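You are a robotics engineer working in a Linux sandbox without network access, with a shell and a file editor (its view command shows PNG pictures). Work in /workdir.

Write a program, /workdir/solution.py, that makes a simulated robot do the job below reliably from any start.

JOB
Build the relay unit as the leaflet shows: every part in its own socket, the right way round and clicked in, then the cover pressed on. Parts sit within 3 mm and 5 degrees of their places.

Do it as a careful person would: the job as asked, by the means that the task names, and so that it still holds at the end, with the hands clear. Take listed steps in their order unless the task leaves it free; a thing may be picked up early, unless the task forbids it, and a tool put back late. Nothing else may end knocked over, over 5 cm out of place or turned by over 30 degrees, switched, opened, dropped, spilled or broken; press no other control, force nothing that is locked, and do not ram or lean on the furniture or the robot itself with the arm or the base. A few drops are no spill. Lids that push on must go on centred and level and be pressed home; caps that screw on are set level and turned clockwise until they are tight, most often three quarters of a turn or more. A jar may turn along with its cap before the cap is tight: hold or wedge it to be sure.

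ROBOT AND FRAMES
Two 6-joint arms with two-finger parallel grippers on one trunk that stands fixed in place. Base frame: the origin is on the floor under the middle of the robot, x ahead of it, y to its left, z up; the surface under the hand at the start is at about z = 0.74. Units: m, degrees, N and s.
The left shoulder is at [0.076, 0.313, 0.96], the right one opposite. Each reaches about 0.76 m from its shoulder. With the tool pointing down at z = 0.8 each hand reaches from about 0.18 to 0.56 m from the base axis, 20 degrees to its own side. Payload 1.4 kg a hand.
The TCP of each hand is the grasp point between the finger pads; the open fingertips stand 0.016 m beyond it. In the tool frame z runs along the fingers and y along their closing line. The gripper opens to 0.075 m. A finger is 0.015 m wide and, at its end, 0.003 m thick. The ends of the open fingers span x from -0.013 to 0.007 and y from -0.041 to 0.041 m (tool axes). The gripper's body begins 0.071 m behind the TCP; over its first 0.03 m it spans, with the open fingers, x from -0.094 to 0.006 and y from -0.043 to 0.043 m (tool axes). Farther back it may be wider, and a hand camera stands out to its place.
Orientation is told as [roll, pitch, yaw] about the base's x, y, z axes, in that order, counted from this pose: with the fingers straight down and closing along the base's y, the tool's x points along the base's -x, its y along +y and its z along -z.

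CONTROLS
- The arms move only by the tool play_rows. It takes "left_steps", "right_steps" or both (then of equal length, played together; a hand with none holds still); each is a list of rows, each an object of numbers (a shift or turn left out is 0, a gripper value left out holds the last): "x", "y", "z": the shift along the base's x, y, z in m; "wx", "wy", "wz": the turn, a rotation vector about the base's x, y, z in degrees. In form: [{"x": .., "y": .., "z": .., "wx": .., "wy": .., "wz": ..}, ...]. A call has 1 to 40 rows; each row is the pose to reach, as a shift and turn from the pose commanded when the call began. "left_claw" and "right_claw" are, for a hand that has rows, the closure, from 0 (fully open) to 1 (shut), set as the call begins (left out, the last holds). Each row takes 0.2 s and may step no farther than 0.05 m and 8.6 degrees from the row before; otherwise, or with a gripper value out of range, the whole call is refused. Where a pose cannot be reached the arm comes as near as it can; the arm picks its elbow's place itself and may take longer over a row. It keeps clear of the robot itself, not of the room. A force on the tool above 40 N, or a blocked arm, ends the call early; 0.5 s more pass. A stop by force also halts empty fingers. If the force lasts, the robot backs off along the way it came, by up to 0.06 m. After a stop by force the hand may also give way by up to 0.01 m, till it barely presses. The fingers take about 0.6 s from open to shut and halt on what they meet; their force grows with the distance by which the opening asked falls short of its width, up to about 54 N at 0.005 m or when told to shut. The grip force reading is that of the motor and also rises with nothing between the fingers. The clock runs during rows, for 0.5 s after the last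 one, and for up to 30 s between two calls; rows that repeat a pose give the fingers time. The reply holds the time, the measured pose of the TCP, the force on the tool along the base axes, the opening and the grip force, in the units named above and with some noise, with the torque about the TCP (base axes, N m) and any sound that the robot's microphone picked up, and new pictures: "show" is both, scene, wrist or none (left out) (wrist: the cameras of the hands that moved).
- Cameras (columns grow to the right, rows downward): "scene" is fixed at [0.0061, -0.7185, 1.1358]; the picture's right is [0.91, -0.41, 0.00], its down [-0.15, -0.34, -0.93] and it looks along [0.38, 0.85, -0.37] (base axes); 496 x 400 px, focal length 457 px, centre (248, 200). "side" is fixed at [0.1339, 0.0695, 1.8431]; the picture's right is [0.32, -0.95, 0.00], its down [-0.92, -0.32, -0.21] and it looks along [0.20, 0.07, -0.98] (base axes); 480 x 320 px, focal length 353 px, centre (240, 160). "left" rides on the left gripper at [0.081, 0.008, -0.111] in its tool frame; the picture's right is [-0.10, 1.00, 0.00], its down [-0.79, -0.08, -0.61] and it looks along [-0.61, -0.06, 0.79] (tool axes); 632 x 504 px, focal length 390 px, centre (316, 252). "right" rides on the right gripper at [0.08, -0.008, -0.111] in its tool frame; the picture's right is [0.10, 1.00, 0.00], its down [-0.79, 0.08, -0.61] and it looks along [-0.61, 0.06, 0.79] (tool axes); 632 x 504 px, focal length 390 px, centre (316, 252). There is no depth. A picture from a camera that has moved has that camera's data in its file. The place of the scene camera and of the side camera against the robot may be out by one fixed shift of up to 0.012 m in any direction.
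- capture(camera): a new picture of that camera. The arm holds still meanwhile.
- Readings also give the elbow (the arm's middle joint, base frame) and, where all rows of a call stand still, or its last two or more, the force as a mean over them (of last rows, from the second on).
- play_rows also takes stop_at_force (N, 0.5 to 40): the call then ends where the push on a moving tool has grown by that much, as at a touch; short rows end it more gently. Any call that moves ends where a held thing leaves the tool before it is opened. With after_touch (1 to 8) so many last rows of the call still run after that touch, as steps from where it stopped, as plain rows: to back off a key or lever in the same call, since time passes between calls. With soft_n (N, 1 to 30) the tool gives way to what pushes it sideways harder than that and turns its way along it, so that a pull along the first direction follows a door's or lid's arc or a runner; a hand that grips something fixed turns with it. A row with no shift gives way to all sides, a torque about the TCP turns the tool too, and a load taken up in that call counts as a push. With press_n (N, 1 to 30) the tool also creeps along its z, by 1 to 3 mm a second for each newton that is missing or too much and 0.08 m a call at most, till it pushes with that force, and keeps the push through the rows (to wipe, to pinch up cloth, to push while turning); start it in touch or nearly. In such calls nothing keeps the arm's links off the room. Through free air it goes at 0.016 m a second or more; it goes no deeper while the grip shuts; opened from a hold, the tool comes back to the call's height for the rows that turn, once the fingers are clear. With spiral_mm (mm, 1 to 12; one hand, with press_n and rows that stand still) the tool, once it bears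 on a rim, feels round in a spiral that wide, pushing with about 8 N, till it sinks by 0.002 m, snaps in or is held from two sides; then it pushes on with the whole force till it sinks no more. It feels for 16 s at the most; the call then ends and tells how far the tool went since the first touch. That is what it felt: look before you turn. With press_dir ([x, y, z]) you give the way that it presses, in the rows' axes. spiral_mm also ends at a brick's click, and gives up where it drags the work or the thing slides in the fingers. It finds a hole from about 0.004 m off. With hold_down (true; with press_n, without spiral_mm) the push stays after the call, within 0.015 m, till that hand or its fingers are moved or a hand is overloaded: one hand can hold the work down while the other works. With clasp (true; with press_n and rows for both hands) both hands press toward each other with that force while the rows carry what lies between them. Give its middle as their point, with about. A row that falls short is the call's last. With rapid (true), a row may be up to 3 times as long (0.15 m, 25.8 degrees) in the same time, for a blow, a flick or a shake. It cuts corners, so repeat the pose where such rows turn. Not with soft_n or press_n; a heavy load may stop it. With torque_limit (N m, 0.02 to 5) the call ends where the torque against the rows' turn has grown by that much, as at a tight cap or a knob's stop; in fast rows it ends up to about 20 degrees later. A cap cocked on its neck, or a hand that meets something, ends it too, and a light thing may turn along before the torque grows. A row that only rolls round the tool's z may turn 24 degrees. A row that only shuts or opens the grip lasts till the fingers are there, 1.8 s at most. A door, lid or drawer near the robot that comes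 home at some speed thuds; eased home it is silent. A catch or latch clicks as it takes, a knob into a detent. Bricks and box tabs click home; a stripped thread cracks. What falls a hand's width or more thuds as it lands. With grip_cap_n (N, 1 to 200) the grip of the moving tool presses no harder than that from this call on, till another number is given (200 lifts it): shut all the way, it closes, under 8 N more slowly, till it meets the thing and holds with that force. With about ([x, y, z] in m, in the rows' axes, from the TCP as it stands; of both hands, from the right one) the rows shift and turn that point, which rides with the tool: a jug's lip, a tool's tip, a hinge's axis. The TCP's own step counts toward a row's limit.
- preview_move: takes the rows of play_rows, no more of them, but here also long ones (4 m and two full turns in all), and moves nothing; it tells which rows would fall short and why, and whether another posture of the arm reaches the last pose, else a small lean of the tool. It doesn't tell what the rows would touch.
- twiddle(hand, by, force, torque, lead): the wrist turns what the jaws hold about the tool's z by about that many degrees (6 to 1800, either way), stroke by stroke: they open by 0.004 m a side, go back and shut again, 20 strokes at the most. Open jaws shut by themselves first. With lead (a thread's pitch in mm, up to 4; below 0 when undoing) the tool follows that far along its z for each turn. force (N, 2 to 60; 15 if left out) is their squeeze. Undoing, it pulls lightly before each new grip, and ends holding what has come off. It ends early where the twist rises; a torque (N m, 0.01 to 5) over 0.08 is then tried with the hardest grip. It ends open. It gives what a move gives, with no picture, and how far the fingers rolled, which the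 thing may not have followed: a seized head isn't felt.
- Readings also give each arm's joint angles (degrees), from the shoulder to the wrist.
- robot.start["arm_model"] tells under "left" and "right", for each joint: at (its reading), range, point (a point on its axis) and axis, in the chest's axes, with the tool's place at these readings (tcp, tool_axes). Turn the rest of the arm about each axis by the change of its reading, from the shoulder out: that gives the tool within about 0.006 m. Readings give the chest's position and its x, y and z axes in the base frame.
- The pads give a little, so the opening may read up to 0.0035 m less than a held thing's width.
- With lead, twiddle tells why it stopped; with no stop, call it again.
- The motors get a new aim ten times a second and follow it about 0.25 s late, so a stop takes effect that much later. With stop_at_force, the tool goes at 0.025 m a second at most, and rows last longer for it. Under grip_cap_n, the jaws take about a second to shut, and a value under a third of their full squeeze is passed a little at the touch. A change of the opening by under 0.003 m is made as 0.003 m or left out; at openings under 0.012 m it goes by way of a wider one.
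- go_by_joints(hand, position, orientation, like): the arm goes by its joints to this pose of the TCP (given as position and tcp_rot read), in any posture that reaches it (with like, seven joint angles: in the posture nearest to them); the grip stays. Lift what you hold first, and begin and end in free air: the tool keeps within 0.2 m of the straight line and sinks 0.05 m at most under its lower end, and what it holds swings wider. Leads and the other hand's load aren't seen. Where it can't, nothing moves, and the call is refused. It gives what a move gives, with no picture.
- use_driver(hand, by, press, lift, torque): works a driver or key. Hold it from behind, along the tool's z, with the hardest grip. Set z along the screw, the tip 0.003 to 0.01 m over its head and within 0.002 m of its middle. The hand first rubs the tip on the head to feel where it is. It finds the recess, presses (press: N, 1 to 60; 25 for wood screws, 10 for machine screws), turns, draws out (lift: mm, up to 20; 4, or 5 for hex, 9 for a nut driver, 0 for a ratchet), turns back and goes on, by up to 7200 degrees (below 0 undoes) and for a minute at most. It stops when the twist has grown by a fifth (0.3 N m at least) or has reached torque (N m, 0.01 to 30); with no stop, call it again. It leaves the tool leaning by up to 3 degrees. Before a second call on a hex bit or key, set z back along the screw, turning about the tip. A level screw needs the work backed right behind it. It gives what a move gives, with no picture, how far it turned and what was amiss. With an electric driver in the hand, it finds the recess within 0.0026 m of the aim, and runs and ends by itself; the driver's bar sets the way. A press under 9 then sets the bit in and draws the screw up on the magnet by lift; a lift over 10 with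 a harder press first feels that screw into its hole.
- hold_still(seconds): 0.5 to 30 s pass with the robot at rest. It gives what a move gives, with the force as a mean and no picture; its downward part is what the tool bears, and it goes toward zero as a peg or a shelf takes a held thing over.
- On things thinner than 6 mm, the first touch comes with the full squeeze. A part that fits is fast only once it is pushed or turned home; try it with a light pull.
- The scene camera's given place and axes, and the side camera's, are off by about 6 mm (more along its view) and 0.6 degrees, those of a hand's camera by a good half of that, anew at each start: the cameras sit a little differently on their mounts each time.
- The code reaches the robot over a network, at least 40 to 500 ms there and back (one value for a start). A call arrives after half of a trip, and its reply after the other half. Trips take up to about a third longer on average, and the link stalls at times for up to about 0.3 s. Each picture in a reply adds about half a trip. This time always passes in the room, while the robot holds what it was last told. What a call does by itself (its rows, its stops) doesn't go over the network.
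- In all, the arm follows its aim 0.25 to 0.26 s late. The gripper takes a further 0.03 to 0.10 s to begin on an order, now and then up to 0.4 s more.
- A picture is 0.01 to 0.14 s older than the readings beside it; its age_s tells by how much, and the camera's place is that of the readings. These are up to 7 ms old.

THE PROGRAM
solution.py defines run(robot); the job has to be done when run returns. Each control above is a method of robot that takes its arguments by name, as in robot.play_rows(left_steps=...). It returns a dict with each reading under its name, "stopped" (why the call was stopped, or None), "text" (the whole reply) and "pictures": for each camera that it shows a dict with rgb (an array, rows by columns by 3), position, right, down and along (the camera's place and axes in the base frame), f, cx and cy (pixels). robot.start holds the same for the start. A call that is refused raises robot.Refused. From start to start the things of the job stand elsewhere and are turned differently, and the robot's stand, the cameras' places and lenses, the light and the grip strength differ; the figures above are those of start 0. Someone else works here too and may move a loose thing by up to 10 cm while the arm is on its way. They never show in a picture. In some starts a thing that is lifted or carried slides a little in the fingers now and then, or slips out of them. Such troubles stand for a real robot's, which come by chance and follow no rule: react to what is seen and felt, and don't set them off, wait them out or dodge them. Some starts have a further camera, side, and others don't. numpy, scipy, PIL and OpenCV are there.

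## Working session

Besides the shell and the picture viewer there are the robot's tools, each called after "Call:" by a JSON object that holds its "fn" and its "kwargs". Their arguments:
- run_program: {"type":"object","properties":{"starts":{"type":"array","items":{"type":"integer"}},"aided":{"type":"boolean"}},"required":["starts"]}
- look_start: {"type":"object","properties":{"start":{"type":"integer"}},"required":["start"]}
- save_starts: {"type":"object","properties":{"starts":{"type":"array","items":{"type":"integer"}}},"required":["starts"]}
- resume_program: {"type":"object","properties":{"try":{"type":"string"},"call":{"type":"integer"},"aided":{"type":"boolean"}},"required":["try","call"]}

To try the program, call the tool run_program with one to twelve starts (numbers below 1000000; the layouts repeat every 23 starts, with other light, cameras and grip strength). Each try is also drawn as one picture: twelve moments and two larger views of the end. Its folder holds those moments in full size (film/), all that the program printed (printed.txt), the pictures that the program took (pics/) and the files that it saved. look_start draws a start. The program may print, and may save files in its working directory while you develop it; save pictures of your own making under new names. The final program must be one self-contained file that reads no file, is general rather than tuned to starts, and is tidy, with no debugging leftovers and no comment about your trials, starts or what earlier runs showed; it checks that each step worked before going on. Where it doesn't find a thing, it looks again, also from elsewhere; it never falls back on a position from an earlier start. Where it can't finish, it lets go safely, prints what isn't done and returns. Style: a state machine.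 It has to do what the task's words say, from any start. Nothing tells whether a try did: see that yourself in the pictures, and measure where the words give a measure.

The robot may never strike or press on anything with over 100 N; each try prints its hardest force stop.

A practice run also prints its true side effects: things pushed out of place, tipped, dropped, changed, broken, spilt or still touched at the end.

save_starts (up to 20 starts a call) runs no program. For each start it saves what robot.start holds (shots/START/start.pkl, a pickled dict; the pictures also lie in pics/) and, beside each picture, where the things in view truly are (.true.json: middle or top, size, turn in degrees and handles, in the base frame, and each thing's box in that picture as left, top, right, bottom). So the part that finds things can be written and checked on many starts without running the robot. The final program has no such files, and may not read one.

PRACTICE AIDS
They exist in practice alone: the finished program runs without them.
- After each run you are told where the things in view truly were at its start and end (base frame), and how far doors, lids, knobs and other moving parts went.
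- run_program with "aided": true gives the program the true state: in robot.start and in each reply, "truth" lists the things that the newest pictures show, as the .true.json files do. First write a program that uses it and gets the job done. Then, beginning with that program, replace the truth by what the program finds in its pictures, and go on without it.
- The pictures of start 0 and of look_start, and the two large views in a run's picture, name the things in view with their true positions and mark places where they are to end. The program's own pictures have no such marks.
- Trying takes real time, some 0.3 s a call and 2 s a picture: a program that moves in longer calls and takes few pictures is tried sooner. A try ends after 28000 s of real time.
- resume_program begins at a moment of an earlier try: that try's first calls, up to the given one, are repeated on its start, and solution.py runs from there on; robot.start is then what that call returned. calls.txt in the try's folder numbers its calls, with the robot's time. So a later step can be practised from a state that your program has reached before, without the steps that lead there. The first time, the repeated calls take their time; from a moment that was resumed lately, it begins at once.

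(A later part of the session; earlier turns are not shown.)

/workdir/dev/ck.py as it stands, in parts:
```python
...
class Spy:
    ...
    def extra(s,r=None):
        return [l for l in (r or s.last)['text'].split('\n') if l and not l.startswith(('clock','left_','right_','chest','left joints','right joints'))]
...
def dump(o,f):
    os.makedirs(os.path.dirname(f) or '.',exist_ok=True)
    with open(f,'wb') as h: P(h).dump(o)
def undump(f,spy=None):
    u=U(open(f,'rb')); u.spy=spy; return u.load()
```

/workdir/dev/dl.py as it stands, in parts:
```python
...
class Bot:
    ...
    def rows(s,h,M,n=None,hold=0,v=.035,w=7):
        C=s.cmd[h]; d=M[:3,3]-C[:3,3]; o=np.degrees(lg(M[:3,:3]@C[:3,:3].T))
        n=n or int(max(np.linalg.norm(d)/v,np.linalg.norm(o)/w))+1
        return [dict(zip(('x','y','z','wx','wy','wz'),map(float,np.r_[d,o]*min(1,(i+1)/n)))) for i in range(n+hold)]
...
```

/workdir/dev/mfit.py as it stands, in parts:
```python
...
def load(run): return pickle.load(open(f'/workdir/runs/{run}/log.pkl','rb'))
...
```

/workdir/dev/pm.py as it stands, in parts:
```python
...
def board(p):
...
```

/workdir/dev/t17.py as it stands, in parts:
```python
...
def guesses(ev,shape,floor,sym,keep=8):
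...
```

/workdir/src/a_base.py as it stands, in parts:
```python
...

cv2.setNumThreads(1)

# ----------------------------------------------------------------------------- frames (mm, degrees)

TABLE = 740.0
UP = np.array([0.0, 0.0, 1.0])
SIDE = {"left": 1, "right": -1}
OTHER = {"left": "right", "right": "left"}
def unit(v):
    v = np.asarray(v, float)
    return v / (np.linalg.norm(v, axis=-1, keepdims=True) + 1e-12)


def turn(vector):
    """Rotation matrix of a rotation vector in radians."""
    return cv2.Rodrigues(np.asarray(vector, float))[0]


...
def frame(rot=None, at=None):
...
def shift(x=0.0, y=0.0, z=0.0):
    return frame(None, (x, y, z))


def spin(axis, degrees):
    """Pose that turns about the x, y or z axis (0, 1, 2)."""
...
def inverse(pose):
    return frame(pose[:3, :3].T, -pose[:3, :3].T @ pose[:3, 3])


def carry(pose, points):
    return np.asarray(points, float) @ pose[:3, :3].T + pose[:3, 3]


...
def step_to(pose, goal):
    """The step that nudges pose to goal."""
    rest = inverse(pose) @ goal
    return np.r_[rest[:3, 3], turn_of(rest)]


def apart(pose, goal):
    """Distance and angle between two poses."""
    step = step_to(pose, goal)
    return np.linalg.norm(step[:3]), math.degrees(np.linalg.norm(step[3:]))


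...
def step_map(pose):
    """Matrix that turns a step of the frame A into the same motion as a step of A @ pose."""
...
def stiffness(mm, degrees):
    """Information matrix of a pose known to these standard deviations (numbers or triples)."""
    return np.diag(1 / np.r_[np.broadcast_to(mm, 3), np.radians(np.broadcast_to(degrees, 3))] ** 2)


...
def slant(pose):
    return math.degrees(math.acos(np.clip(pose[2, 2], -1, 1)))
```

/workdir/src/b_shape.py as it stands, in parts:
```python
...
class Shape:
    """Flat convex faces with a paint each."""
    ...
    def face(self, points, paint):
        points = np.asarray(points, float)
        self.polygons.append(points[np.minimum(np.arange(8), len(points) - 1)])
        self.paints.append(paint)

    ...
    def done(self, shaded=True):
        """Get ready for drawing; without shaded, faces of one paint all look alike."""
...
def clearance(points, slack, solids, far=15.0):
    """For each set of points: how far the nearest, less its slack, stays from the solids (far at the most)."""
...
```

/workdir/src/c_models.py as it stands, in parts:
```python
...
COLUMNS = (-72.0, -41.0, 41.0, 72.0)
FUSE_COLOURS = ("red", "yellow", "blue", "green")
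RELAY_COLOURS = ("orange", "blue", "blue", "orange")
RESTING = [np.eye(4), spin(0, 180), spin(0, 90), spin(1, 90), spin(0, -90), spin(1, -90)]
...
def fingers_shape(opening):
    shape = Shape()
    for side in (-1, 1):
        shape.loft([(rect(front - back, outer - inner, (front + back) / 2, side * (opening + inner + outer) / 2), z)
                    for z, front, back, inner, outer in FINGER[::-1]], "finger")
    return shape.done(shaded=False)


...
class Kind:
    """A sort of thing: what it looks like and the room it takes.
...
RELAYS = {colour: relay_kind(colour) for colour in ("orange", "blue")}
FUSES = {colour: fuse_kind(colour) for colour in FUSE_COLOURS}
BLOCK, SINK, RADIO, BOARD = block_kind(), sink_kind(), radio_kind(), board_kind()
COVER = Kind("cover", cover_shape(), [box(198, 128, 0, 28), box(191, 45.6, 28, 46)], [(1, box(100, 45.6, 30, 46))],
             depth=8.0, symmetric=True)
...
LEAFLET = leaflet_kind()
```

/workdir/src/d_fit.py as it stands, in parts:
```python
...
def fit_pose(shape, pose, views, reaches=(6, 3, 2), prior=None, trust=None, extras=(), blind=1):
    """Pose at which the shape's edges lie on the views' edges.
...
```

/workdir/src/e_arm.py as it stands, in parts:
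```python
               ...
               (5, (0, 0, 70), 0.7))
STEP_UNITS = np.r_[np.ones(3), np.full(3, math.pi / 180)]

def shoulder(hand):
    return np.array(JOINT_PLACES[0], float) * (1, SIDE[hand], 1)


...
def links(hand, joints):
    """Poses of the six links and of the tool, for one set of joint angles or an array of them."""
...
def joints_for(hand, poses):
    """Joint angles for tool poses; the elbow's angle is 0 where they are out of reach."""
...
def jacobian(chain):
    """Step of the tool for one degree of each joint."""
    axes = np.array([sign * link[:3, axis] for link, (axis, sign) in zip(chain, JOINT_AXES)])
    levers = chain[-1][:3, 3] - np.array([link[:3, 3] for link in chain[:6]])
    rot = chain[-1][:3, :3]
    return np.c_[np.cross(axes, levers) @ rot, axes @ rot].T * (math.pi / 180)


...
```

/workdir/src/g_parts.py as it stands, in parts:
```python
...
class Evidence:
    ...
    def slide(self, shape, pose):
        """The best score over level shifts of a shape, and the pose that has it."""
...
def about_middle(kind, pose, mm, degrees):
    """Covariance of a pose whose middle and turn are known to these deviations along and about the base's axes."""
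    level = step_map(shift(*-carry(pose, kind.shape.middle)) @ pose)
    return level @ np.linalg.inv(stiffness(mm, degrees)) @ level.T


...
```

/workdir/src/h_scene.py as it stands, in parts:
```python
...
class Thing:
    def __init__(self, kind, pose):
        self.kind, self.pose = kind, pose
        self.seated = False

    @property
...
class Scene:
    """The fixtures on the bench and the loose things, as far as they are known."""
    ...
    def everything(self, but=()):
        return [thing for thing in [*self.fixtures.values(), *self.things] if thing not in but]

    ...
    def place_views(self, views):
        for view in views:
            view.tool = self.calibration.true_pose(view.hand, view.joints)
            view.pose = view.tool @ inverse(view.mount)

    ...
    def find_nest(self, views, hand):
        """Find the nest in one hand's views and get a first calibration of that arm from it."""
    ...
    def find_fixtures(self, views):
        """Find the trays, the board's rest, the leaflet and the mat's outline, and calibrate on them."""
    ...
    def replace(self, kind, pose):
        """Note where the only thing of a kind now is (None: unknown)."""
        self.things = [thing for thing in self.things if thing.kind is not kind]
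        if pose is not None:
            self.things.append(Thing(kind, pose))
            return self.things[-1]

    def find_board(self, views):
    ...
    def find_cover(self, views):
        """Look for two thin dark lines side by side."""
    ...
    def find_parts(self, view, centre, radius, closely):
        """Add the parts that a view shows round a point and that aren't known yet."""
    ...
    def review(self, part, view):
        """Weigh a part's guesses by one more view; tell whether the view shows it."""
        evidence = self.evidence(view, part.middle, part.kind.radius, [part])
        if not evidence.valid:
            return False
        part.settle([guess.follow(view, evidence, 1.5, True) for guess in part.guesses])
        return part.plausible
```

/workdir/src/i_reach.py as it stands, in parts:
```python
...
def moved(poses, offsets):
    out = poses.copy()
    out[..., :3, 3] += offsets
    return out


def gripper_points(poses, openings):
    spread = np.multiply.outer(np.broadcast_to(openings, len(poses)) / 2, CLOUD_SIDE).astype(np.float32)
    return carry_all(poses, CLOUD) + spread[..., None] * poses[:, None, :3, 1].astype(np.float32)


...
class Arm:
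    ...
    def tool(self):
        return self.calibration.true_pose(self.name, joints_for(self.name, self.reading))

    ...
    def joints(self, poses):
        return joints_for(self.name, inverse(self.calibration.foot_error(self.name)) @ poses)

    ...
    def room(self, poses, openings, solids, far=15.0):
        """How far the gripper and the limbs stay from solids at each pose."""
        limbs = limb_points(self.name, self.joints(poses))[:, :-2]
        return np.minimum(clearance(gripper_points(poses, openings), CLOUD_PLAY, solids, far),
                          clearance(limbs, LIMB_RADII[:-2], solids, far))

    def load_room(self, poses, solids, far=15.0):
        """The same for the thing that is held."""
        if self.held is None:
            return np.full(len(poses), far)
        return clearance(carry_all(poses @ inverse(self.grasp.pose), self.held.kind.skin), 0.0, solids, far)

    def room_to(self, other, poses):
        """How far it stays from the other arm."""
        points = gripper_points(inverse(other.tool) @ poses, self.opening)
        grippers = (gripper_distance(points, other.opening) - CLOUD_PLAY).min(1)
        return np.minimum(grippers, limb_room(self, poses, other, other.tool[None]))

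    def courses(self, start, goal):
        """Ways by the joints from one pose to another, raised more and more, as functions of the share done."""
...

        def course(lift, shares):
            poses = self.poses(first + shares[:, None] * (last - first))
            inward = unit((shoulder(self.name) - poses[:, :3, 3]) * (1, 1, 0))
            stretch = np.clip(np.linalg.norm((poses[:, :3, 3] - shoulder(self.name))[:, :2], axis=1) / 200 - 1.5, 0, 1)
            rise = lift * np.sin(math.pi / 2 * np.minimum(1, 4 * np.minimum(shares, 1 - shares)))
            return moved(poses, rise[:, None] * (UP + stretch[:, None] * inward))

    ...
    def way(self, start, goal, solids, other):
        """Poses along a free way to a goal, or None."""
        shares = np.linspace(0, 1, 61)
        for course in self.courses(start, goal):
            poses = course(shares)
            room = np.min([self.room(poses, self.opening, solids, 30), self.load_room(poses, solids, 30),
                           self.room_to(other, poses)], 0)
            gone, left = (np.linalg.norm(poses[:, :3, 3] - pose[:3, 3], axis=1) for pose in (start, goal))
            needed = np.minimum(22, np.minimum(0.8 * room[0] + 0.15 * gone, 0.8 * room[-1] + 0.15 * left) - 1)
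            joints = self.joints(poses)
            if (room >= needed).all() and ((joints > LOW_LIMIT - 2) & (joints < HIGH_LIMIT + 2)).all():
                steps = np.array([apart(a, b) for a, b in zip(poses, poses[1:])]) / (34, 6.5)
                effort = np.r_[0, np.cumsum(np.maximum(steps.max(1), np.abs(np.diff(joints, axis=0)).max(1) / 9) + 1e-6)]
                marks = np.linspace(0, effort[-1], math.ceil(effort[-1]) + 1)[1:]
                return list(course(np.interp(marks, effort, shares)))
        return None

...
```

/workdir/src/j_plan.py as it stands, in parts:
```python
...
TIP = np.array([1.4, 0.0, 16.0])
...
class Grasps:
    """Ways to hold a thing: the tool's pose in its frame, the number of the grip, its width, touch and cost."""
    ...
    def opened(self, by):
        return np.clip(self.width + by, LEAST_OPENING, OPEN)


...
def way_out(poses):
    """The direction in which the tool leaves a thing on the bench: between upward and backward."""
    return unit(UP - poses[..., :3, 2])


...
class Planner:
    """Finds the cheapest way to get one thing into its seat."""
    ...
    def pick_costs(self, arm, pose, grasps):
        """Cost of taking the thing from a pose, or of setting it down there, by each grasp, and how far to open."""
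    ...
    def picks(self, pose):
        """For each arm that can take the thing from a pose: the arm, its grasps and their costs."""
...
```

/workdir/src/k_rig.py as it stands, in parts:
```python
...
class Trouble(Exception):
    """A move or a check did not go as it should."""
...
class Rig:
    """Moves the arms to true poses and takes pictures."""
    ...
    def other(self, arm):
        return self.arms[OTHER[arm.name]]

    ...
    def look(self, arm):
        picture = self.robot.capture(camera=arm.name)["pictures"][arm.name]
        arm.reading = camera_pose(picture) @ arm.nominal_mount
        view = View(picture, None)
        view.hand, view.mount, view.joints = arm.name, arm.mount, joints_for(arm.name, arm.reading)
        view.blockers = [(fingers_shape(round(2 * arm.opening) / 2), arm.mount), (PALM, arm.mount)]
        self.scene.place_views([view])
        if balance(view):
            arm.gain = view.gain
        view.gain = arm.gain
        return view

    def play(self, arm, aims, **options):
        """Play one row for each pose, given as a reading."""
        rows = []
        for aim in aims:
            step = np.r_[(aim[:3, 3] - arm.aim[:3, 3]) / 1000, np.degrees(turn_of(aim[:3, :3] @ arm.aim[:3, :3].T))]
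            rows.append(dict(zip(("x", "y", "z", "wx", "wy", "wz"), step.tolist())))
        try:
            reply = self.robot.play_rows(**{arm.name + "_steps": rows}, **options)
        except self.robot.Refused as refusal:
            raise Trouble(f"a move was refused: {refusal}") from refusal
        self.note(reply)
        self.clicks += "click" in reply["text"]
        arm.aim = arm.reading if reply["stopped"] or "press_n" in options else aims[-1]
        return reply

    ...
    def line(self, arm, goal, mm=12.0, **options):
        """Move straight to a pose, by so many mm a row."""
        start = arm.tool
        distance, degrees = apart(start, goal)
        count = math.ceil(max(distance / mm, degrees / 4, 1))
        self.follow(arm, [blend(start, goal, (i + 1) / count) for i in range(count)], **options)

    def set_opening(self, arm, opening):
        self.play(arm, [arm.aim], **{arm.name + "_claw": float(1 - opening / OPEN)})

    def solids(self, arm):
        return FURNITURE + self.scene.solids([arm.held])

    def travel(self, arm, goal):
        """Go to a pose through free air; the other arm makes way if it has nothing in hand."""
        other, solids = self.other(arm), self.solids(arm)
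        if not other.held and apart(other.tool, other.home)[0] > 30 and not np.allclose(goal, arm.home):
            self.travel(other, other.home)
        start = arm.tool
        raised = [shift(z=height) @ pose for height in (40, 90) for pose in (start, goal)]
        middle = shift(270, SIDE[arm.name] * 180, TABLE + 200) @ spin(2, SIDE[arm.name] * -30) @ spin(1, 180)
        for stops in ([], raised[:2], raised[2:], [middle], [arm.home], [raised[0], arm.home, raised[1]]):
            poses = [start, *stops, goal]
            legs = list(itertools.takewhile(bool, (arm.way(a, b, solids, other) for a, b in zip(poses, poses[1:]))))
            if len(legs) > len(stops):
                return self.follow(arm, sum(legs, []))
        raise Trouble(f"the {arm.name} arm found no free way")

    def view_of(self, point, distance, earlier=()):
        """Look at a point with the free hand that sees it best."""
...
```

Call:
{"fn": "resume_program", "kwargs": {"try": "010_start1", "call": 32}}

```text
start 1: the program ran to its end; ended at 107 s after 50 calls; force stops 0; side effects: none; picture: runs/012_start1/film.png
truly, at the start (base frame, m): relay board middle [0.343, 0.224, 0.769], turned -97.0 degrees; orange relay middle [0.404, 0.448, 0.746], turned 36.0 degrees; red fuse middle [0.582, -0.049, 0.742], turned -61.0 degrees; terminal block middle [0.577, -0.273, 0.748], turned -138.0 degrees; blue relay middle [0.498, 0.286, 0.763], turned -94.0 degrees; yellow fuse middle [0.489, -0.355, 0.75], turned -113.0 degrees; terminal block middle [0.433, -0.249, 0.755], turned -74.0 degrees; blue relay middle [0.536, 0.236, 0.754], turned 93.0 degrees; blue fuse middle [0.476, -0.154, 0.747], turned 52.0 degrees; terminal block middle [0.329, -0.071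, 0.748], turned 83.0 degrees; orange relay middle [0.501, 0.334, 0.763], turned -94.0 degrees; green fuse middle [0.572, 0.055, 0.742], turned -80.0 degrees; terminal block middle [0.573, -0.317, 0.747], turned -44.0 degrees; radio module middle [0.57, 0.32, 0.756], turned 79.0 degrees; heat sink middle [0.57, 0.156, 0.75], turned 109.0 degrees; clear cover middle [0.304, -0.269, 0.763], turned -115.0 degrees
truly, at the end (base frame, m): relay board middle [0.343, 0.224, 0.769], turned -97.0 degrees; orange relay middle [0.404, 0.448, 0.746], turned 36.0 degrees; red fuse middle [0.582, -0.049, 0.742], turned -61.0 degrees; terminal block middle [0.577, -0.273, 0.748], turned -138.0 degrees; blue relay middle [0.498, 0.286, 0.763], turned -94.0 degrees; yellow fuse middle [0.489, -0.355, 0.75], turned -113.0 degrees; terminal block middle [0.433, -0.249, 0.755], turned -74.0 degrees; blue relay middle [0.536, 0.236, 0.754], turned 93.0 degrees; blue fuse middle [0.476, -0.154, 0.747], turned 52.0 degrees; terminal block middle [0.329, -0.071, 0.748], turned 83.0 degrees; orange relay middle [0.501, 0.334, 0.763], turned -94.0 degrees; green fuse middle [0.572, 0.055, 0.742], turned -80.0 degrees; terminal block middle [0.573, -0.317, 0.747], turned -44.0 degrees; radio module middle [0.57, 0.32, 0.756], turned 79.0 degrees; heat sink middle [0.57, 0.156, 0.75], turned 109.0 degrees; clear cover middle [0.304, -0.269, 0.763], turned -115.0 degrees
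clock: 107.0
left_position: [0.3025, 0.0071, 0.755]
left_tcp_rot: [18.6, -5.1, -115.5]
left_contact_force: [-4.8, 2.0, 13.3]
left_mean force: [-3.67, 2.04, 10.3]
left_ft_torque: [0.01, -0.03, -0.02]
left_opening: 0.0
left_finger_force: 43.0
left_joint angles: [58.6, 33.3, 0.0, 121.0, 7.3, 96.0, -57.1]
left_elbow: [0.146, 0.1592, 1.1807]
right_position: [0.2825, -0.4306, 0.9485]
right_tcp_rot: [-0.5, 0.1, -29.8]
right_contact_force: [0.5, -0.1, 0.4]
right_mean force: [0.27, -0.15, 0.09]
right_ft_torque: [-0.01, 0.0, -0.01]
right_opening: 0.0
right_finger_force: 42.0
right_joint angles: [-30.1, 7.0, 0.0, 104.3, 68.7, 90.5, -0.3]
right_elbow: [0.1052, -0.3261, 1.2219]
left joints allow a turn about the tool's z of: [60.0, -180.0]
chest position: [-0.0001, 0.0001, 0.9601]
chest axes: [[1.0, 0.0, 0.0003], [0.0, 1.0, -0.0001], [-0.0003, 0.0001, 1.0]]
```

```bash
cd /workdir/dev && cat > t28.py <<'EOF'
from off import *
np.set_printoptions(precision=2,suppress=True,linewidth=170)
D=pickle.load(open('stiff.pkl','rb')); X=[];Y=[];Bk=[]
for b,aim,read,F,Tq,st in D:
    q=joints_for('left',read); ch=links('left',q); J=jacobian(ch)*180/np.pi; J[:3]/=1000; R=read[:3,:3]
    tau=-J.T@np.r_[R.T@F,R.T@Tq]; X.append(np.radians(joints_for('left',aim)-q)); Y.append(tau); Bk.append(b)
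X=np.array(X);Y=np.array(Y);Bk=np.array(Bk)
for j in range(6):
    A=np.c_[X[:,j],np.eye(3)[Bk]]; c=np.linalg.lstsq(A,Y[:,j],rcond=None)[0]; print(j,c,'res',(A@c-Y[:,j]).std(),'range',Y[:,j].std())
print([d[5] for d in D if d[5]])
for d in D[:12]: print(d[3],d[4],(d[1][:3,3]-d[2][:3,3]),d[2][:3,3])
EOF
python t28.py
```

```text
0 [61.45 -0.14 -0.18 -0.17] res 0.19282035742862674 range 0.3922822359964762
1 [81.36  0.25 -0.01  0.05] res 0.5122328727659817 range 0.9878156470378878
2 [72.16 -0.08 -0.03  0.22] res 0.3614716410149362 range 0.7005772537684469
3 [ 3.11 -0.31 -0.34 -0.36] res 0.31672674424127045 range 0.32346125991283636
4 [ 6.84 -0.01 -0.05 -0.16] res 0.10436944676184208 range 0.22613562324344497
5 [ 4.96 -0.03 -0.02  0.02] res 0.038411545838043314 range 0.05430726074119775
[]
[-0.1  1.   4.2] [-0.09 -0.04 -0.03] [ 0.1   0.61 -7.12] [299.2  47.9 758. ]
[-1.8  2.4  8.2] [-0.03 -0.06 -0.01] [  0.1    0.61 -12.95] [299.2  47.9 757.8]
[ 2.3 -0.4  8.9] [ 0.    0.06 -0.01] [ -7.7    0.53 -15.28] [297.7  47.1 757.9]
[-1.5  0.4  4.2] [0.03 0.   0.03] [ 0.35  3.18 -6.86] [300.6  49.5 757.9]
[-1.3  2.   9.5] [-0.16 -0.02 -0.01] [  3.02   0.78 -18.29] [299.9  48.1 757.7]
[ 1.6 -0.7  5.4] [0. 0. 0.] [-4.13 -0.03 -8.45] [299.4  47.7 758.2]
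[ 1.7 -1.9 10.3] [ 0.11 -0.01 -0.02] [ -2.71  -0.21 -17.43] [299.4  48.2 757.6]
[-1.2  1.2  7.5] [-0.11 -0.04  0.03] [  3.49   3.13 -11.82] [301.2  48.5 758.5]
[ 0.1 -1.   9.1] [-0.13  0.01 -0.03] [  5.41   4.97 -15.97] [301.1  48.8 757.9]
[ 0.7 -1.   6.3] [ 0.03  0.03 -0.06] [ -4.05   1.99 -11.83] [298.2  48.1 757.8]
[-0.3  2.1  5.4] [-0.05 -0.01  0.02] [-1.04 -2.77 -8.11] [298.6  46.6 758.4]
[-2.6  1.3  6.4] [-0.13  0.01  0.01] [  4.84   4.79 -10.91] [300.8  49.  757.9]
```

```bash
cd /workdir && cat > solution.py <<'EOF'
import sys; sys.path.insert(0,'/workdir/src'); sys.path.insert(0,'/workdir/dev')
from k_rig import *
import ck,time,pickle
np.set_printoptions(precision=1,suppress=True,linewidth=170)
K=np.array([80,80,80,10,10,10.])
def run(robot):
    spy=ck.Spy(robot); rig,views=ck.undump('/workdir/runs/010_start1/ck/32.pkl',spy); sc=rig.scene; arm=rig.arms['left']; D=[]; rng=np.random.default_rng(0)
    for b,(tilt,az,roll,x,y) in enumerate(((0,-45,0,300,40),(30,-45,0,320,0),(20,-45,70,300,0),(15,20,0,530,520))):
        T=shift(x,y,TABLE)@spin(2,az)@spin(1,180-tilt)@spin(2,roll); T=shift(z=TABLE-carry(T,fingers_shape(0).points)[:,2].min())@T
        rig.travel(arm,shift(z=30)@T); rig.line(arm,shift(z=1)@T); A=arm.aim; q=joints_for('left',A); ch=links('left',q); J=step_map(shift(*TIP))@jacobian(ch)*180/np.pi/1000
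        def aim(F): return links('left',q+np.degrees(J[:3].T@(A[:3,:3].T@F)/K))[-1]
        last=np.zeros(3)
        for F in([0,0,-4],[0,0,-8],[0,0,-14],[2,0,-14],[0,2,-14],[0,0,-20]):
            F=np.array(F,float); r=rig.play(arm,[aim(last+(F-last)*s) for s in(.25,.5,.75,1,1,1,1,1)]); last=F
            D.append((b,arm.aim,arm.reading,np.array(r.get('left_mean force',arm.force)),np.array(r['left_ft_torque']),r['stopped']))
            print(b,F,D[-1][3],'off',np.round(apart(arm.aim,arm.reading),1),'moved',step_to(A,arm.reading)/STEP_UNITS,(r['stopped'] or '')[:150])
            if r['stopped']: break
        if not r['stopped']: rig.play(arm,[aim(last*s) for s in(.8,.6,.4,.2,0)])
        rig.line(arm,shift(z=30)@T)
    pickle.dump(D,open('/workdir/dev/stiff.pkl','wb'))
EOF
```

```text
(no output)
```

Call:
{"fn": "resume_program", "kwargs": {"try": "010_start1", "call": 32}}

```text
start 1: the program crashed; ended at 95 s after 30 calls; force stops 0; side effects: none; picture: runs/013_start1/film.png
truly, at the start (base frame, m): relay board middle [0.343, 0.224, 0.769], turned -97.0 degrees; orange relay middle [0.404, 0.448, 0.746], turned 36.0 degrees; red fuse middle [0.582, -0.049, 0.742], turned -61.0 degrees; terminal block middle [0.577, -0.273, 0.748], turned -138.0 degrees; blue relay middle [0.498, 0.286, 0.763], turned -94.0 degrees; yellow fuse middle [0.489, -0.355, 0.75], turned -113.0 degrees; terminal block middle [0.433, -0.249, 0.755], turned -74.0 degrees; blue relay middle [0.536, 0.236, 0.754], turned 93.0 degrees; blue fuse middle [0.476, -0.154, 0.747], turned 52.0 degrees; terminal block middle [0.329, -0.071, 0.748], turned 83.0 degrees; orange relay middle [0.501, 0.334, 0.763], turned -94.0 degrees; green fuse middle [0.572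, 0.055, 0.742], turned -80.0 degrees; terminal block middle [0.573, -0.317, 0.747], turned -44.0 degrees; radio module middle [0.57, 0.32, 0.756], turned 79.0 degrees; heat sink middle [0.57, 0.156, 0.75], turned 109.0 degrees; clear cover middle [0.304, -0.269, 0.763], turned -115.0 degrees
truly, at the end (base frame, m): relay board middle [0.343, 0.224, 0.769], turned -97.0 degrees; orange relay middle [0.404, 0.448, 0.746], turned 36.0 degrees; red fuse middle [0.582, -0.049, 0.742], turned -61.0 degrees; terminal block middle [0.577, -0.273, 0.748], turned -138.0 degrees; blue relay middle [0.498, 0.286, 0.763], turned -94.0 degrees; yellow fuse middle [0.489, -0.355, 0.75], turned -113.0 degrees; terminal block middle [0.433, -0.249, 0.755], turned -74.0 degrees; blue relay middle [0.536, 0.236, 0.754], turned 93.0 degrees; blue fuse middle [0.476, -0.154, 0.747], turned 52.0 degrees; terminal block middle [0.329, -0.071, 0.748], turned 83.0 degrees; orange relay middle [0.501, 0.334, 0.763], turned -94.0 degrees; green fuse middle [0.572, 0.055, 0.742], turned -80.0 degrees; terminal block middle [0.573, -0.317, 0.747], turned -44.0 degrees; radio module middle [0.57, 0.32, 0.756], turned 79.0 degrees; heat sink middle [0.57, 0.156, 0.75], turned 109.0 degrees; clear cover middle [0.304, -0.269, 0.763], turned -115.0 degrees
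0 [ 0.  0. -4.] [-0.5  1.2  4.4] off [6.2 0.3] moved [ 0.2 -0.4  1.4  0.  -0.2  0. ] 
0 [ 0.  0. -8.] [-0.5  0.6  8.5] off [13.5  0.3] moved [ 0.2 -0.1  1.6 -0.2  0.   0. ] 
0 [  0.   0. -14.] [ 1.  -0.4 13.8] off [24.5  0.4] moved [ 0.4 -0.4  1.9 -0.2  0.   0. ] 
0 [  2.   0. -14.] [-1.  -0.9 13.4] off [25.4  2.8] moved [-0.3  1.5  1.9 -0.3  0.2 -0.2] 
0 [  0.   2. -14.] [ 1.  -2.5 12.6] off [29.7  3.1] moved [ 0.7  1.8  1.8 -0.5  0.3 -0.2] 
0 [  0.   0. -20.] [ 0.8  0.6 19.6] off [35.5  0.5] moved [ 0.4 -0.5  2.1 -0.3  0.1  0. ] 
1 [ 0.  0. -4.] [0.6 0.2 2.9] off [15.3  2.7] moved [ 5.2  0.3  0.4 -0.3  1.   0. ] 
1 [ 0.  0. -8.] [-0.4  0.8  7.2] off [34.9  6.2] moved [ 5.9  0.8  0.3 -0.3  1.1  0. ] 
1 [  0.   0. -14.] [-1.1  0.9 14.6] off [63.4 11.5] moved [ 7.3  1.1  0.5 -0.4  1.3  0. ] 
1 [  2.   0. -14.] [-2.5  1.2 12.8] off [52.2  9.2] moved [ 6.7  2.6  0.8 -0.8  1.1 -0.1] 
1 [  0.   2. -14.] [ 0.2 -1.8 13.6] off [75.5 14.1] moved [ 8.6  3.3  0.4 -0.9  1.5 -0.1] 
1 [  0.   0. -20.] [-0.1 -0.1 18.9] off [90.  16.6] moved [10.   1.4  0.1 -0.5  1.6 -0.1] 
2 [ 0.  0. -4.] [-0.7  2.1  4. ] off [16.5  2.9] moved [-0.5 -0.9  0.7  0.2  0.1  0.1] 
2 [ 0.  0. -8.] [-0.5  0.2  8.4] off [33.1  6. ] moved [ 0.7 -1.1  1.1  0.3  0.2  0. ] 
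2 [  0.   0. -14.] [ 0.6 -0.1 13.7] off [57.6 10.6] moved [ 0.5 -2.3  1.2  0.4  0.1  0.2] 
2 [  2.   0. -14.] [-2.7  0.3 13.7] off [47.6  8.1] moved [ 1.4 -1.1  1.5  0.3  0.7  0.2] 
2 [  0.   2. -14.] [-1.1 -1.5 13.7] off [69.8 13.2] moved [ 2.8 -2.9  1.3  0.3  0.8  0.3] 
2 [  0.   0. -20.] [-0.3  0.5 18.9] off [80.6 15.1] moved [ 1.8 -4.1  1.6  0.5  0.6  0.5] 
Traceback (most recent call last):
  File "solution.py", line 10, in run
    rig.travel(arm,shift(z=30)@T); rig.line(arm,shift(z=1)@T); A=arm.aim; q=joints_for('left',A); ch=links('left',q); J=step_map(shift(*TIP))@jacobian(ch)*180/np.pi/1000
    ~~~~~~~~~~^^^^^^^^^^^^^^^^^^^
  File "/workdir/src/k_rig.py", line 114, in travel
    raise Trouble(f"the {arm.name} arm found no free way")
k_rig.Trouble: the left arm found no free way
```

```bash
cd /workdir/dev && cat > t29.py <<'EOF'
import ck
from k_rig import *
np.set_printoptions(precision=1,suppress=True,linewidth=170)
rig,views=ck.undump('/workdir/runs/010_start1/ck/32.pkl'); arm=rig.arms['left']; other=rig.arms['right']; solids=rig.solids(arm)
def P(tilt,az,roll,x,y):
    T=shift(x,y,TABLE)@spin(2,az)@spin(1,180-tilt)@spin(2,roll); return shift(z=30+TABLE-carry(T,fingers_shape(0).points)[:,2].min())@T
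a,b=P(20,-45,70,300,0),P(15,20,0,530,520); print(arm.joints(a),arm.joints(b))
for c in arm.courses(a,b):
    ps=c(np.linspace(0,1,21)); print(arm.room(ps,0,solids,30),arm.room_to(other,ps).min(),arm.joints(ps).min(0),arm.joints(ps).max(0))
EOF
python t29.py
```

```text
[-59.   28.7 119.4  12.8   3.9  56.5] [24.9 62.7 54.5 48.8 -1.   4.7]
[25 20 11  1 12  7  3 15 15 16 14  8 10 11 12 16 19 23 30 30 30] 227.88888549804688 [-59.   28.7  54.5  12.8  -1.    4.7] [ 24.9  62.7 119.4  48.8   3.9  56.5]
[25 29 24 25 30 30 30 29 27 24 22 20 18 18 16 17 27 30 30 30 30] 227.88888549804688 [-59.   28.1  54.5  12.8  -1.    4.7] [ 24.9  62.7 119.4  48.8   3.9  56.5]
[25 30 30 30 30 30 30 30 30 30 30 30 30 30 30 28 26 19 22 30 30] 227.88888549804688 [-59.   20.4  54.5  12.8  -1.    4.7] [ 24.9  62.7 119.4  48.8   3.9  56.5]
[25 30 30 30 30 30 30 30 30 30 30 30 30 30 30 30 30 30 23 23 30] 227.88888549804688 [-59.   10.5  54.5  12.8  -1.    4.7] [ 24.9  62.7 119.4  48.8   3.9  56.5]
```

```bash
cd /workdir
python - <<'EOF'
p='/workdir/src/i_reach.py'; s=open(p).read()
a=s.index("        def course(lift, shares):"); b=s.index("            joints = self.joints(poses)\n            if (room")
s=s[:a]+'''        def course(lift, back, shares):
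            poses = self.poses(first + shares[:, None] * (last - first))
            inward = unit((shoulder(self.name) - poses[:, :3, 3]) * (1, 1, 0))
            rise = lift * np.sin(math.pi / 2 * np.minimum(1, 4 * np.minimum(shares, 1 - shares)))
            return moved(poses, rise[:, None] * (UP + back * inward))

        return [functools.partial(course, 0, 0)] + [
            functools.partial(course, lift, back) for lift in (30, 70, 120) for back in (0, 0.5, 1.2)]

    def way(self, start, goal, solids, other, wanted):
        """Poses along a way to a goal that keeps the wanted room, except near its ends; or None."""
        shares = np.linspace(0, 1, 61)
        for course in self.courses(start, goal):
            poses = course(shares)
            room = np.min([self.room(poses, self.opening, solids, 30), self.load_room(poses, solids, 30),
                           self.room_to(other, poses)], 0)
            gone, left = (np.linalg.norm(poses[:, :3, 3] - pose[:3, 3], axis=1) for pose in (start, goal))
            ends = np.minimum(room[[0, -1]], wanted) - 1.5
            needed = np.minimum(wanted, np.minimum(ends[0] + gone * wanted / 150, ends[1] + left * wanted / 150))
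'''+s[b:]
open(p,'w').write(s)
p='/workdir/src/k_rig.py'; s=open(p).read()
s=s.replace('''        for stops in ([], raised[:2], raised[2:], [middle], [arm.home], [raised[0], arm.home, raised[1]]):
            poses = [start, *stops, goal]
            legs = list(itertools.takewhile(bool, (arm.way(a, b, solids, other) for a, b in zip(poses, poses[1:]))))
''','''        detours = ([], raised[:2], raised[2:], [middle], [arm.home], [raised[0], arm.home, raised[1]])
        for wanted, stops in itertools.product((22, 10), detours):
            poses = [start, *stops, goal]
            legs = list(itertools.takewhile(bool, (arm.way(a, b, solids, other, wanted) for a, b in zip(poses, poses[1:]))))
''')
s=s.replace('''    def set_opening(self, arm, opening):''','''    def lean(self, arm, point, newtons):
        """Push down at a point where the hand bears on something: the joints are springs, so aim beyond it."""
        joints = joints_for(arm.name, arm.reading)
        levers = (step_map(shift(*carry(inverse(arm.tool), point))) @ jacobian(links(arm.name, joints)))[:3] / 1000
        goal = joints + np.degrees(np.degrees(-newtons * arm.tool[2, :3] @ levers) / JOINT_STIFFNESS)
        start = joints_for(arm.name, arm.aim)
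        distance, degrees = apart(arm.aim, links(arm.name, goal)[-1])
        count = math.ceil(max(distance / 12, degrees / 2.5, 2))
        shares = np.minimum(1, np.arange(1, count + 3) / count)[:, None]
        return self.play(arm, list(links(arm.name, start + shares * (goal - start))[-1]))["stopped"]

    def set_opening(self, arm, opening):''')
s=s.replace('''        arm.aim = arm.reading if reply["stopped"] or "press_n" in options else aims[-1]''','''        arm.aim = arm.reading if reply["stopped"] else aims[-1]''')
s=s.replace('''        self.scene.place_views([view])
''','''        self.scene.place_views([view])
        view.number = self.robot.n  # dev
''')
open(p,'w').write(s)
p='/workdir/src/e_arm.py'; s=open(p).read()
s=s.replace("STEP_UNITS =","JOINT_STIFFNESS = np.array([80.0, 80.0, 80.0, 10.0, 10.0, 10.0])\nSTEP_UNITS =",1)
open(p,'w').write(s)
p='/workdir/src/h_scene.py'; s=open(p).read()
s+='''
    def in_sight(self, thing, view):
        """Whether no other known thing stands between a camera and a thing."""
        line = thing.middle + unit(view.pose[:3, 3] - thing.middle) * np.linspace(6, 120, 40)[:, None]
        return clearance(line[None], 0.0, self.solids([thing]), 5.0)[0] > 1.5

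    def refresh(self, view):
        """Forget the loose parts that a view ought to show and doesn't, and add those that are new."""
        for thing in [thing for thing in self.things if thing.kind.small and not thing.seated and not thing.in_hand]:
            if np.linalg.norm(thing.middle - view.pose[:3, 3]) < 330 and self.in_sight(thing, view):
                evidence = self.evidence(view, thing.middle, thing.kind.radius, [thing])
                if evidence.valid and evidence.shown > 0.9:
                    score, pose = evidence.slide(thing.kind.shape, thing.pose)
                    if score < 0 or apart(pose, thing.pose)[0] > 6:
                        trace("gone", view, thing.kind.shape, thing.pose, score)  # dev
                        self.things.remove(thing)
        self.find_parts(view, view.pose[:3, 3], 300, False)

    def rest(self, thing):
        """Lay a part flat on what is under it, if it nearly lies so."""
        down = min((face[2, :3] for face in (RESTING[i] for i in thing.kind.stands)), key=lambda up: -up @ thing.pose[2, :3])
        up, middle = thing.pose[:3, :3] @ down, thing.middle
        if up[2] > math.cos(math.radians(6)):
            thing.pose = shift(*middle) @ frame(turn(np.cross(up, UP))) @ shift(*-middle) @ thing.pose
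'''
s=s.replace("        self.seated = False\n","        self.seated = self.in_hand = False\n")
open(p,'w').write(s)
p='/workdir/src/a_base.py'; s=open(p).read()
s=s.replace('cv2.setNumThreads(1)\n','''cv2.setNumThreads(1)
TRACE = []  # dev
def trace(tag, view, shape, pose, *numbers):  # dev
    TRACE.append((tag, getattr(view, "number", 0), view.hand, shape, inverse(view.pose) @ pose, numbers))  # dev
def say(*words):  # dev
    print("   ", *(f"{word:.2f}" if isinstance(word, float) else word for word in words), flush=True)  # dev
''')
open(p,'w').write(s)
EOF
cat > src/l_job.py <<'EOF'
from k_rig import *

# ----------------------------------------------------------------------------- the job

BOARD_SEAT, COVER_SEAT = shift(z=23.0), shift(z=22.0)
# Direction from the shoulder, reach, height over the bench and outward lean of the hand for each survey picture.
SURVEY = [(25, 260, 220, 0), (-5, 260, 220, 0), (-45, 260, 220, 0), (-30, 420, 190, 8), (-5, 420, 190, 8),
          (15, 420, 190, 8), (10, 260, 220, 0)]


class Step:
    """One line of the leaflet: a kind of thing and its seat, in the frame of the nest or of the board."""

    def __init__(self, kind, place):
        self.kind, self.place = kind, place
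        self.thing, self.tries = None, 0


def leaflet_steps():
    return ([Step(BOARD, BOARD_SEAT)]
            + [Step(RELAYS[colour], shift(x, 0)) for colour, x in zip(RELAY_COLOURS, COLUMNS)]
            + [Step(FUSES[colour], shift(x, 39)) for colour, x in zip(FUSE_COLOURS, COLUMNS)]
            + [Step(BLOCK, shift(x, -42.05)) for x in COLUMNS]
            + [Step(SINK, shift(0, -41)), Step(RADIO, shift(0, 39)), Step(COVER, COVER_SEAT)])


def squared(kind, grip, pose):
    """The tool's pose in a thing's frame, turned and shifted so that the pads lie on the faces of a grip."""
    axis, solid = kind.grips[grip]
    touch = carry(pose, (0, 0, 10))
    closing = np.eye(3)[axis] * np.sign(pose[axis, 1])
    centred = np.where(np.arange(3) == axis, (solid.low + solid.high) / 2, touch)
    fingers = unit(pose[:3, 2] - closing * (pose[:3, 2] @ closing))
    return frame(np.c_[np.cross(closing, fingers), closing, fingers], centred - 10 * fingers)


def single_grasp(kind, grip, pose):
    return Grasps(kind, pose[None], np.array([grip]))[0]


class Job:
    """A state machine: each state is a method that returns the next one."""

    def __init__(self, robot):
        self.scene = Scene()
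        self.rig = Rig(robot, self.scene)
        self.arms = self.rig.arms
        self.steps = leaflet_steps()
        self.step = self.thing = self.plan = None

    # ---- helpers

    @property
    def base(self):
        """The thing that takes the present step's part."""
        return self.steps[0].thing if self.step.kind.small else self.scene.fixtures["nest"]

    @property
    def seat(self):
        return self.base.pose @ self.step.place

    def planner(self, thing):
        return Planner(self.scene, self.arms, thing, self.seat)

    def close_in(self, arm, goal, locate, stages):
        """Approach a pose by stages of (offset, tolerance); locate finds the pose anew in each picture."""
        for offset, tolerance in stages:
            for _ in range(5):
                self.rig.line(arm, moved(goal, offset))
                goal = locate(self.rig.look(arm))
                miss = carry(goal, TIP) + offset - carry(arm.tool, TIP)
                aside = np.linalg.norm(np.cross(miss, unit(offset)))
                say("close in", round(np.linalg.norm(offset)), miss, apart(goal, arm.tool)[1])  # dev
                if aside < tolerance and apart(goal, arm.tool)[1] < 1.5 * tolerance and np.linalg.norm(miss) < 4 * tolerance:
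                    break
        return goal

    def take(self, arm, grasp):
        """Shut the fingers on the present thing, which lies between them."""
        pose = inverse(self.thing.pose) @ arm.tool
        self.rig.set_opening(arm, 0)
        say("gripped", arm.opening, "of", grasp.width, "off", step_to(grasp.pose, pose) / STEP_UNITS)  # dev
        if not max(grasp.width - 4.5, 0.6) < arm.opening < grasp.width + 3:
            raise Trouble("the fingers did not close on the part as they should")
        arm.held, arm.grasp = self.thing, single_grasp(grasp.kind, grasp.grip, squared(grasp.kind, grasp.grip, pose))
        self.thing.in_hand = True

    def let_go(self, arm, by):
        self.rig.set_opening(arm, arm.grasp.opened(by))
        arm.held.in_hand, arm.held = self.rig.other(arm).held is arm.held, None

    def fit_held(self, arm, view, mm, degrees):
        """Find the held thing between the fingers."""
        kind, grip = arm.held.kind, arm.grasp.grip
        if arm.opening < max(arm.grasp.width - 4.5, 0.6):
            raise Trouble("the part has left the fingers")
        square = squared(kind, grip, arm.grasp.pose)
        to_touch = step_map(square @ shift(z=10))
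        trust = to_touch.T @ stiffness((mm, 0.25, mm), (1.0, degrees, 1.0)) @ to_touch
        prior, best = view.tool @ inverse(square), None
        for x, z, angle in [(0, 0, 0)] + list(itertools.product((0, -4, 4), (0, -4, 4), (0, -12, 12))):
            start = view.tool @ shift(x, 0, z + 10) @ spin(1, angle) @ shift(z=-10) @ inverse(arm.grasp.pose)
            fit = fit_pose(kind.shape, start, [view], (8, 4, 2), prior, trust if best is None else trust / 4)
            if best is None or fit.quality > best.quality + 0.03:
                best = fit
            if best.quality > 0.72:
                break
        trace("held", view, kind.shape, best.pose, best.quality)  # dev
        say("held", best.quality, step_to(arm.grasp.pose, inverse(best.pose) @ view.tool) / STEP_UNITS)  # dev
        if best.quality < 0.55:
            raise Trouble("the held part could not be made out")
        arm.grasp, arm.held.pose = single_grasp(kind, grip, inverse(best.pose) @ view.tool), best.pose

    def fit_thing(self, thing, view, mm, degrees, good=0.7):
        """Find a thing that stands still near its known pose."""
        trust = np.linalg.inv(about_middle(thing.kind, thing.pose, mm, degrees))
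        others = [(other.kind.shape, other.pose) for other in self.scene.everything([thing])
                  if other.kind is not LEAFLET and np.linalg.norm(other.middle - thing.middle) < thing.kind.radius + 30]
        best = None
        for reaches in ((6, 3, 2), (18, 9, 4, 2)):
            fit = fit_pose(thing.kind.shape, thing.pose, [view], reaches, thing.pose, trust, others, blind=len(reaches) - 2)
            best = fit if best is None or fit.quality > best.quality else best
            if best.quality > good:
                break
        trace("thing", view, thing.kind.shape, best.pose, best.quality)  # dev
        say("thing", thing.kind.name, best.quality, step_to(thing.pose, best.pose) / STEP_UNITS)  # dev
        if best.quality < good - 0.15:
            raise Trouble(f"the {thing.kind.name} is not where it was")
        thing.pose = best.pose

    # ---- states

    def survey(self):
        views = []
        for arm in (self.arms["right"], self.arms["left"]):
            self.rig.set_opening(arm, 0)
            for azimuth, reach, height, tilt in SURVEY:
                foot = shift(*shoulder(arm.name)[:2], TABLE + height) @ spin(2, azimuth * SIDE[arm.name])
                self.rig.travel(arm, foot @ shift(reach) @ spin(1, 180 - tilt))
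                views.append(self.rig.look(arm))
        if not all(self.scene.find_nest(views, name) for name in SIDE):
            raise Trouble("the nest was not found")
        self.scene.find_fixtures(views)
        self.scene.find_board(views)
        self.scene.find_cover(views)
        for radius, view in itertools.product((250, 450), sorted(views, key=lambda view: view.pose[2, 3])):
            self.scene.find_parts(view, view.pose[:3, 3], radius, False)
        return self.choose

    def choose(self):
        self.step = next((step for step in self.steps if not step.thing), None)
        if self.step is None:
            return None
        things = [thing for thing in self.scene.things if thing.kind is self.step.kind and not thing.seated]
        if not things:
            raise Trouble(f"no {self.step.kind.name} is in sight")

        def effort(thing):
            self.scene.rest(thing)
            planner = self.planner(thing)
            return planner.plan(planner.picks(thing.pose)).cost

        self.thing = min(things, key=effort) if len(things) > 1 else things[0]
        return self.inspect

    def inspect(self):
        """Look at the chosen thing from near by, until it is clear how it lies."""
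        thing, scene = self.thing, self.scene
        if not thing.kind.small:
            self.fit_thing(thing, self.rig.view_of(thing.middle, 280), 4, 3)
            return self.pick
        view = self.rig.view_of(thing.middle, 170)
        scene.things.remove(thing)
        scene.find_parts(view, thing.middle, 25, True)
        found = [part for part in scene.things if np.linalg.norm(part.middle - thing.middle) < 25 and part.kind is thing.kind]
        scene.refresh(view)
        if not found:
            return self.choose
        self.thing = part = min(found, key=lambda part: np.linalg.norm(part.middle - thing.middle))
        eyes = [view.pose[:3, 3]]
        trace("first", view, part.kind.shape, part.pose, part.lead, part.guesses[0].quality)  # dev
        say("first", part.lead, part.guesses[0].quality, part.pose[2, :3])  # dev
        while len(eyes) < 4 and (part.lead < 200 or part.guesses[0].quality < 0.8):
            view = self.rig.view_of(part.middle, 170, eyes)
            eyes.append(view.pose[:3, 3])
            scene.review(part, view)
            trace("review", view, part.kind.shape, part.pose, part.lead, part.guesses[0].quality)  # dev
            say("review", part.lead, part.guesses[0].quality, part.pose[2, :3])  # dev
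        return self.pick if part.plausible and part.kind is thing.kind else self.choose

    def pick(self):
        thing, rig = self.thing, self.rig
        self.scene.rest(thing)
        planner = self.planner(thing)
        plan = planner.plan(planner.picks(thing.pose))
        if not plan.arm:
            raise Trouble(f"no way to take the {thing.kind.name}")
        arm, grasp = plan.arm, plan.grasp
        goal = thing.pose @ grasp.pose
        back = way_out(goal)
        say("plan", arm.name, plan.state, plan.cost, "tilt", 180 - slant(goal), "grasp", grasp.cost, grasp.width)  # dev

        def locate(view):
            self.fit_thing(thing, view, (2, 2, 1), (1.5, 1.5, 3))
            self.scene.rest(thing)
            return thing.pose @ grasp.pose

        rig.set_opening(arm, planner.pick_costs(arm, thing.pose, grasp[None])[1][0])
        rig.travel(arm, moved(goal, 40 * back))
        goal = self.close_in(arm, locate(rig.look(arm)), locate, [((14 if thing.kind.small else 28) * back, 1.0)])
        low = gripper_points(goal[None], arm.opening)[0, :, 2].min() - carry(thing.pose, thing.kind.skin)[:, 2].min()
        touch_down = 2.5 * (low < 1.5)
        for _ in range(3):
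            rig.line(arm, shift(z=-touch_down) @ goal, 5)
            say("down", carry(arm.tool, TIP) - carry(goal, TIP), touch_down)  # dev
            if np.linalg.norm(carry(arm.tool, TIP) - carry(goal, TIP)) < 1.5:
                break
        self.take(arm, grasp)
        rig.line(arm, moved(arm.tool, 35 * back), 7)
        return self.hold

    def hold(self):
        """See how the thing sits in the fingers, and decide what to do with it."""
        arm = next(arm for arm in self.arms.values() if arm.held)
        self.fit_held(arm, self.rig.look(arm), 2.0, 6.0)
        self.plan = self.planner(self.thing).plan([(arm, arm.grasp[None], np.zeros(1))])
        say("plan", arm.name, self.plan.state, self.plan.cost)  # dev
        if not self.plan.arm:
            raise Trouble(f"no way on with the {self.thing.kind.name}")
        return {"insert": self.insert, "hand over": self.hand_over, "set down": self.set_down}[self.plan.state]

    def hand_over(self):
        thing, rig, plan = self.thing, self.rig, self.plan
        giver, taker = plan.arm, rig.other(plan.arm)
        rig.travel(giver, plan.pose @ giver.grasp.pose)
        self.fit_held(giver, rig.look(giver), 1.0, 3.0)
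        both = Shape().add(thing.kind.shape).add(fingers_shape(round(2 * giver.opening) / 2), giver.grasp.pose).done()
        seen = Thing(Kind(thing.kind.name, both, thing.kind.solids), thing.pose)

        def locate(view):
            trust = np.linalg.inv(about_middle(thing.kind, seen.pose, 2.0, 0.7))
            fit = fit_pose(both, seen.pose, [view], (12, 6, 3, 2), seen.pose, trust)
            trace("meet", view, both, fit.pose, fit.quality)  # dev
            say("meet", fit.quality, step_to(seen.pose, fit.pose) / STEP_UNITS)  # dev
            if fit.quality < 0.55:
                raise Trouble("the offered part could not be made out")
            seen.pose = fit.pose
            return seen.pose @ plan.taker.pose

        goal = thing.pose @ plan.taker.pose
        back = -goal[:3, 2]
        rig.set_opening(taker, plan.taker.opened(9))
        rig.travel(taker, moved(goal, 60 * back))
        goal = self.close_in(taker, locate(rig.look(taker)), locate, [(28 * back, 1.5), (14 * back, 0.8), (0.01 * back, 0.8)])
        thing.pose = seen.pose
        self.take(taker, plan.taker)
        self.let_go(giver, 8)
        rig.line(giver, giver.tool @ shift(z=-50), 8)
        rig.travel(giver, giver.home)
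        return self.hold

    def set_down(self):
        thing, rig, plan, arm = self.thing, self.rig, self.plan, self.plan.arm
        back = way_out(plan.pose @ arm.grasp.pose)
        rig.travel(arm, moved(plan.pose @ arm.grasp.pose, 30 * UP))
        self.fit_held(arm, rig.look(arm), 1.0, 3.0)
        rig.line(arm, moved(plan.pose @ arm.grasp.pose, -2.5 * UP), 5)
        self.let_go(arm, 14)
        rig.line(arm, moved(arm.tool, 35 * back), 7)
        return self.inspect

    def insert(self):
        thing, rig, arm, kind = self.thing, self.rig, self.plan.arm, self.thing.kind
        twin = inverse(self.seat) @ self.plan.pose

        def locate(view):
            self.fit_held(arm, view, 0.7, 2.0)
            self.fit_thing(self.base, view, 2.0, 0.5)
            return self.seat @ twin @ arm.grasp.pose

        def height():
            return carry(inverse(self.seat), thing.pose[:3, 3])[2]

        rig.travel(arm, moved(self.seat @ twin @ arm.grasp.pose, (kind.depth + 30) * UP))
        goal = locate(rig.look(arm))
        for _ in range(4):
            goal = self.close_in(arm, goal, locate, [((kind.depth + 4) * UP, 0.5)])
            rig.line(arm, moved(goal, -3 * UP), 3)
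            locate(rig.look(arm))
            say("lowered", step_to(self.seat @ twin, thing.pose) / STEP_UNITS, arm.force, rig.clicks)  # dev
            if height() < kind.depth - 2.5:
                break
        else:
            raise Trouble(f"the {kind.name} did not find its seat")
        clicks = rig.clicks
        for newtons in (5, 10, 16, 23, 30):
            rig.lean(arm, thing.pose[:3, 3], newtons)
            say("leant", newtons, height(), arm.force, rig.clicks, rig.robot.extra())  # dev
            if rig.clicks > clicks:
                break
        rig.lean(arm, thing.pose[:3, 3], 0)
        self.let_go(arm, 6)
        rig.line(arm, moved(arm.tool, 35 * UP), 7)
        view = rig.look(arm)
        self.fit_thing(self.base, view, 2.0, 0.5)
        self.fit_thing(thing, view, 2.0, 2.0)
        say("seated", step_to(self.seat @ twin, thing.pose) / STEP_UNITS)  # dev
        thing.seated, self.step.thing = True, thing
        return self.choose
EOF
cat > dev/devrun.py <<'EOF'
"dev runner with checkpoints"
import sys; sys.path.insert(0,'/workdir/src'); sys.path.insert(0,'/workdir/dev')
from l_job import *
import ck,time,traceback,a_base
np.set_printoptions(precision=1,suppress=True,linewidth=170)
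def run(robot,resume=None,until=None,hook=None,patient=False):
    spy=ck.Spy(robot); t0=time.time()
    if resume:
        job,name,spy.n=ck.undump(resume,spy); state=getattr(job,name)
    else: job=Job(spy); state=job.survey
    try:
        if hook: state=hook(job) or state
        while state:
            ck.dump((job,state.__name__,spy.n),f'ck/{spy.n}_{state.__name__}.pkl')
            if until and until(job,state.__name__): break
            spy.tag=state.__name__
            print(f'[{spy.n}] {time.time()-t0:.0f}s',state.__name__,job.step.kind.name if job.step else '',flush=True)
            try: state=state()
            except Trouble as trouble:
                print('TROUBLE',spy.n,trouble,flush=True)
                if not patient: break
                state=job.recover
    finally: ck.dump((a_base.TRACE,spy.log),'trace.pkl')
EOF
cat > solution.py <<'EOF'
import sys; sys.path.insert(0,'/workdir/dev')
import devrun
def run(robot): devrun.run(robot,until=lambda job,state: job.steps[2].thing)
EOF
cd src && python -c "import l_job"
```

```text
(no output)
```

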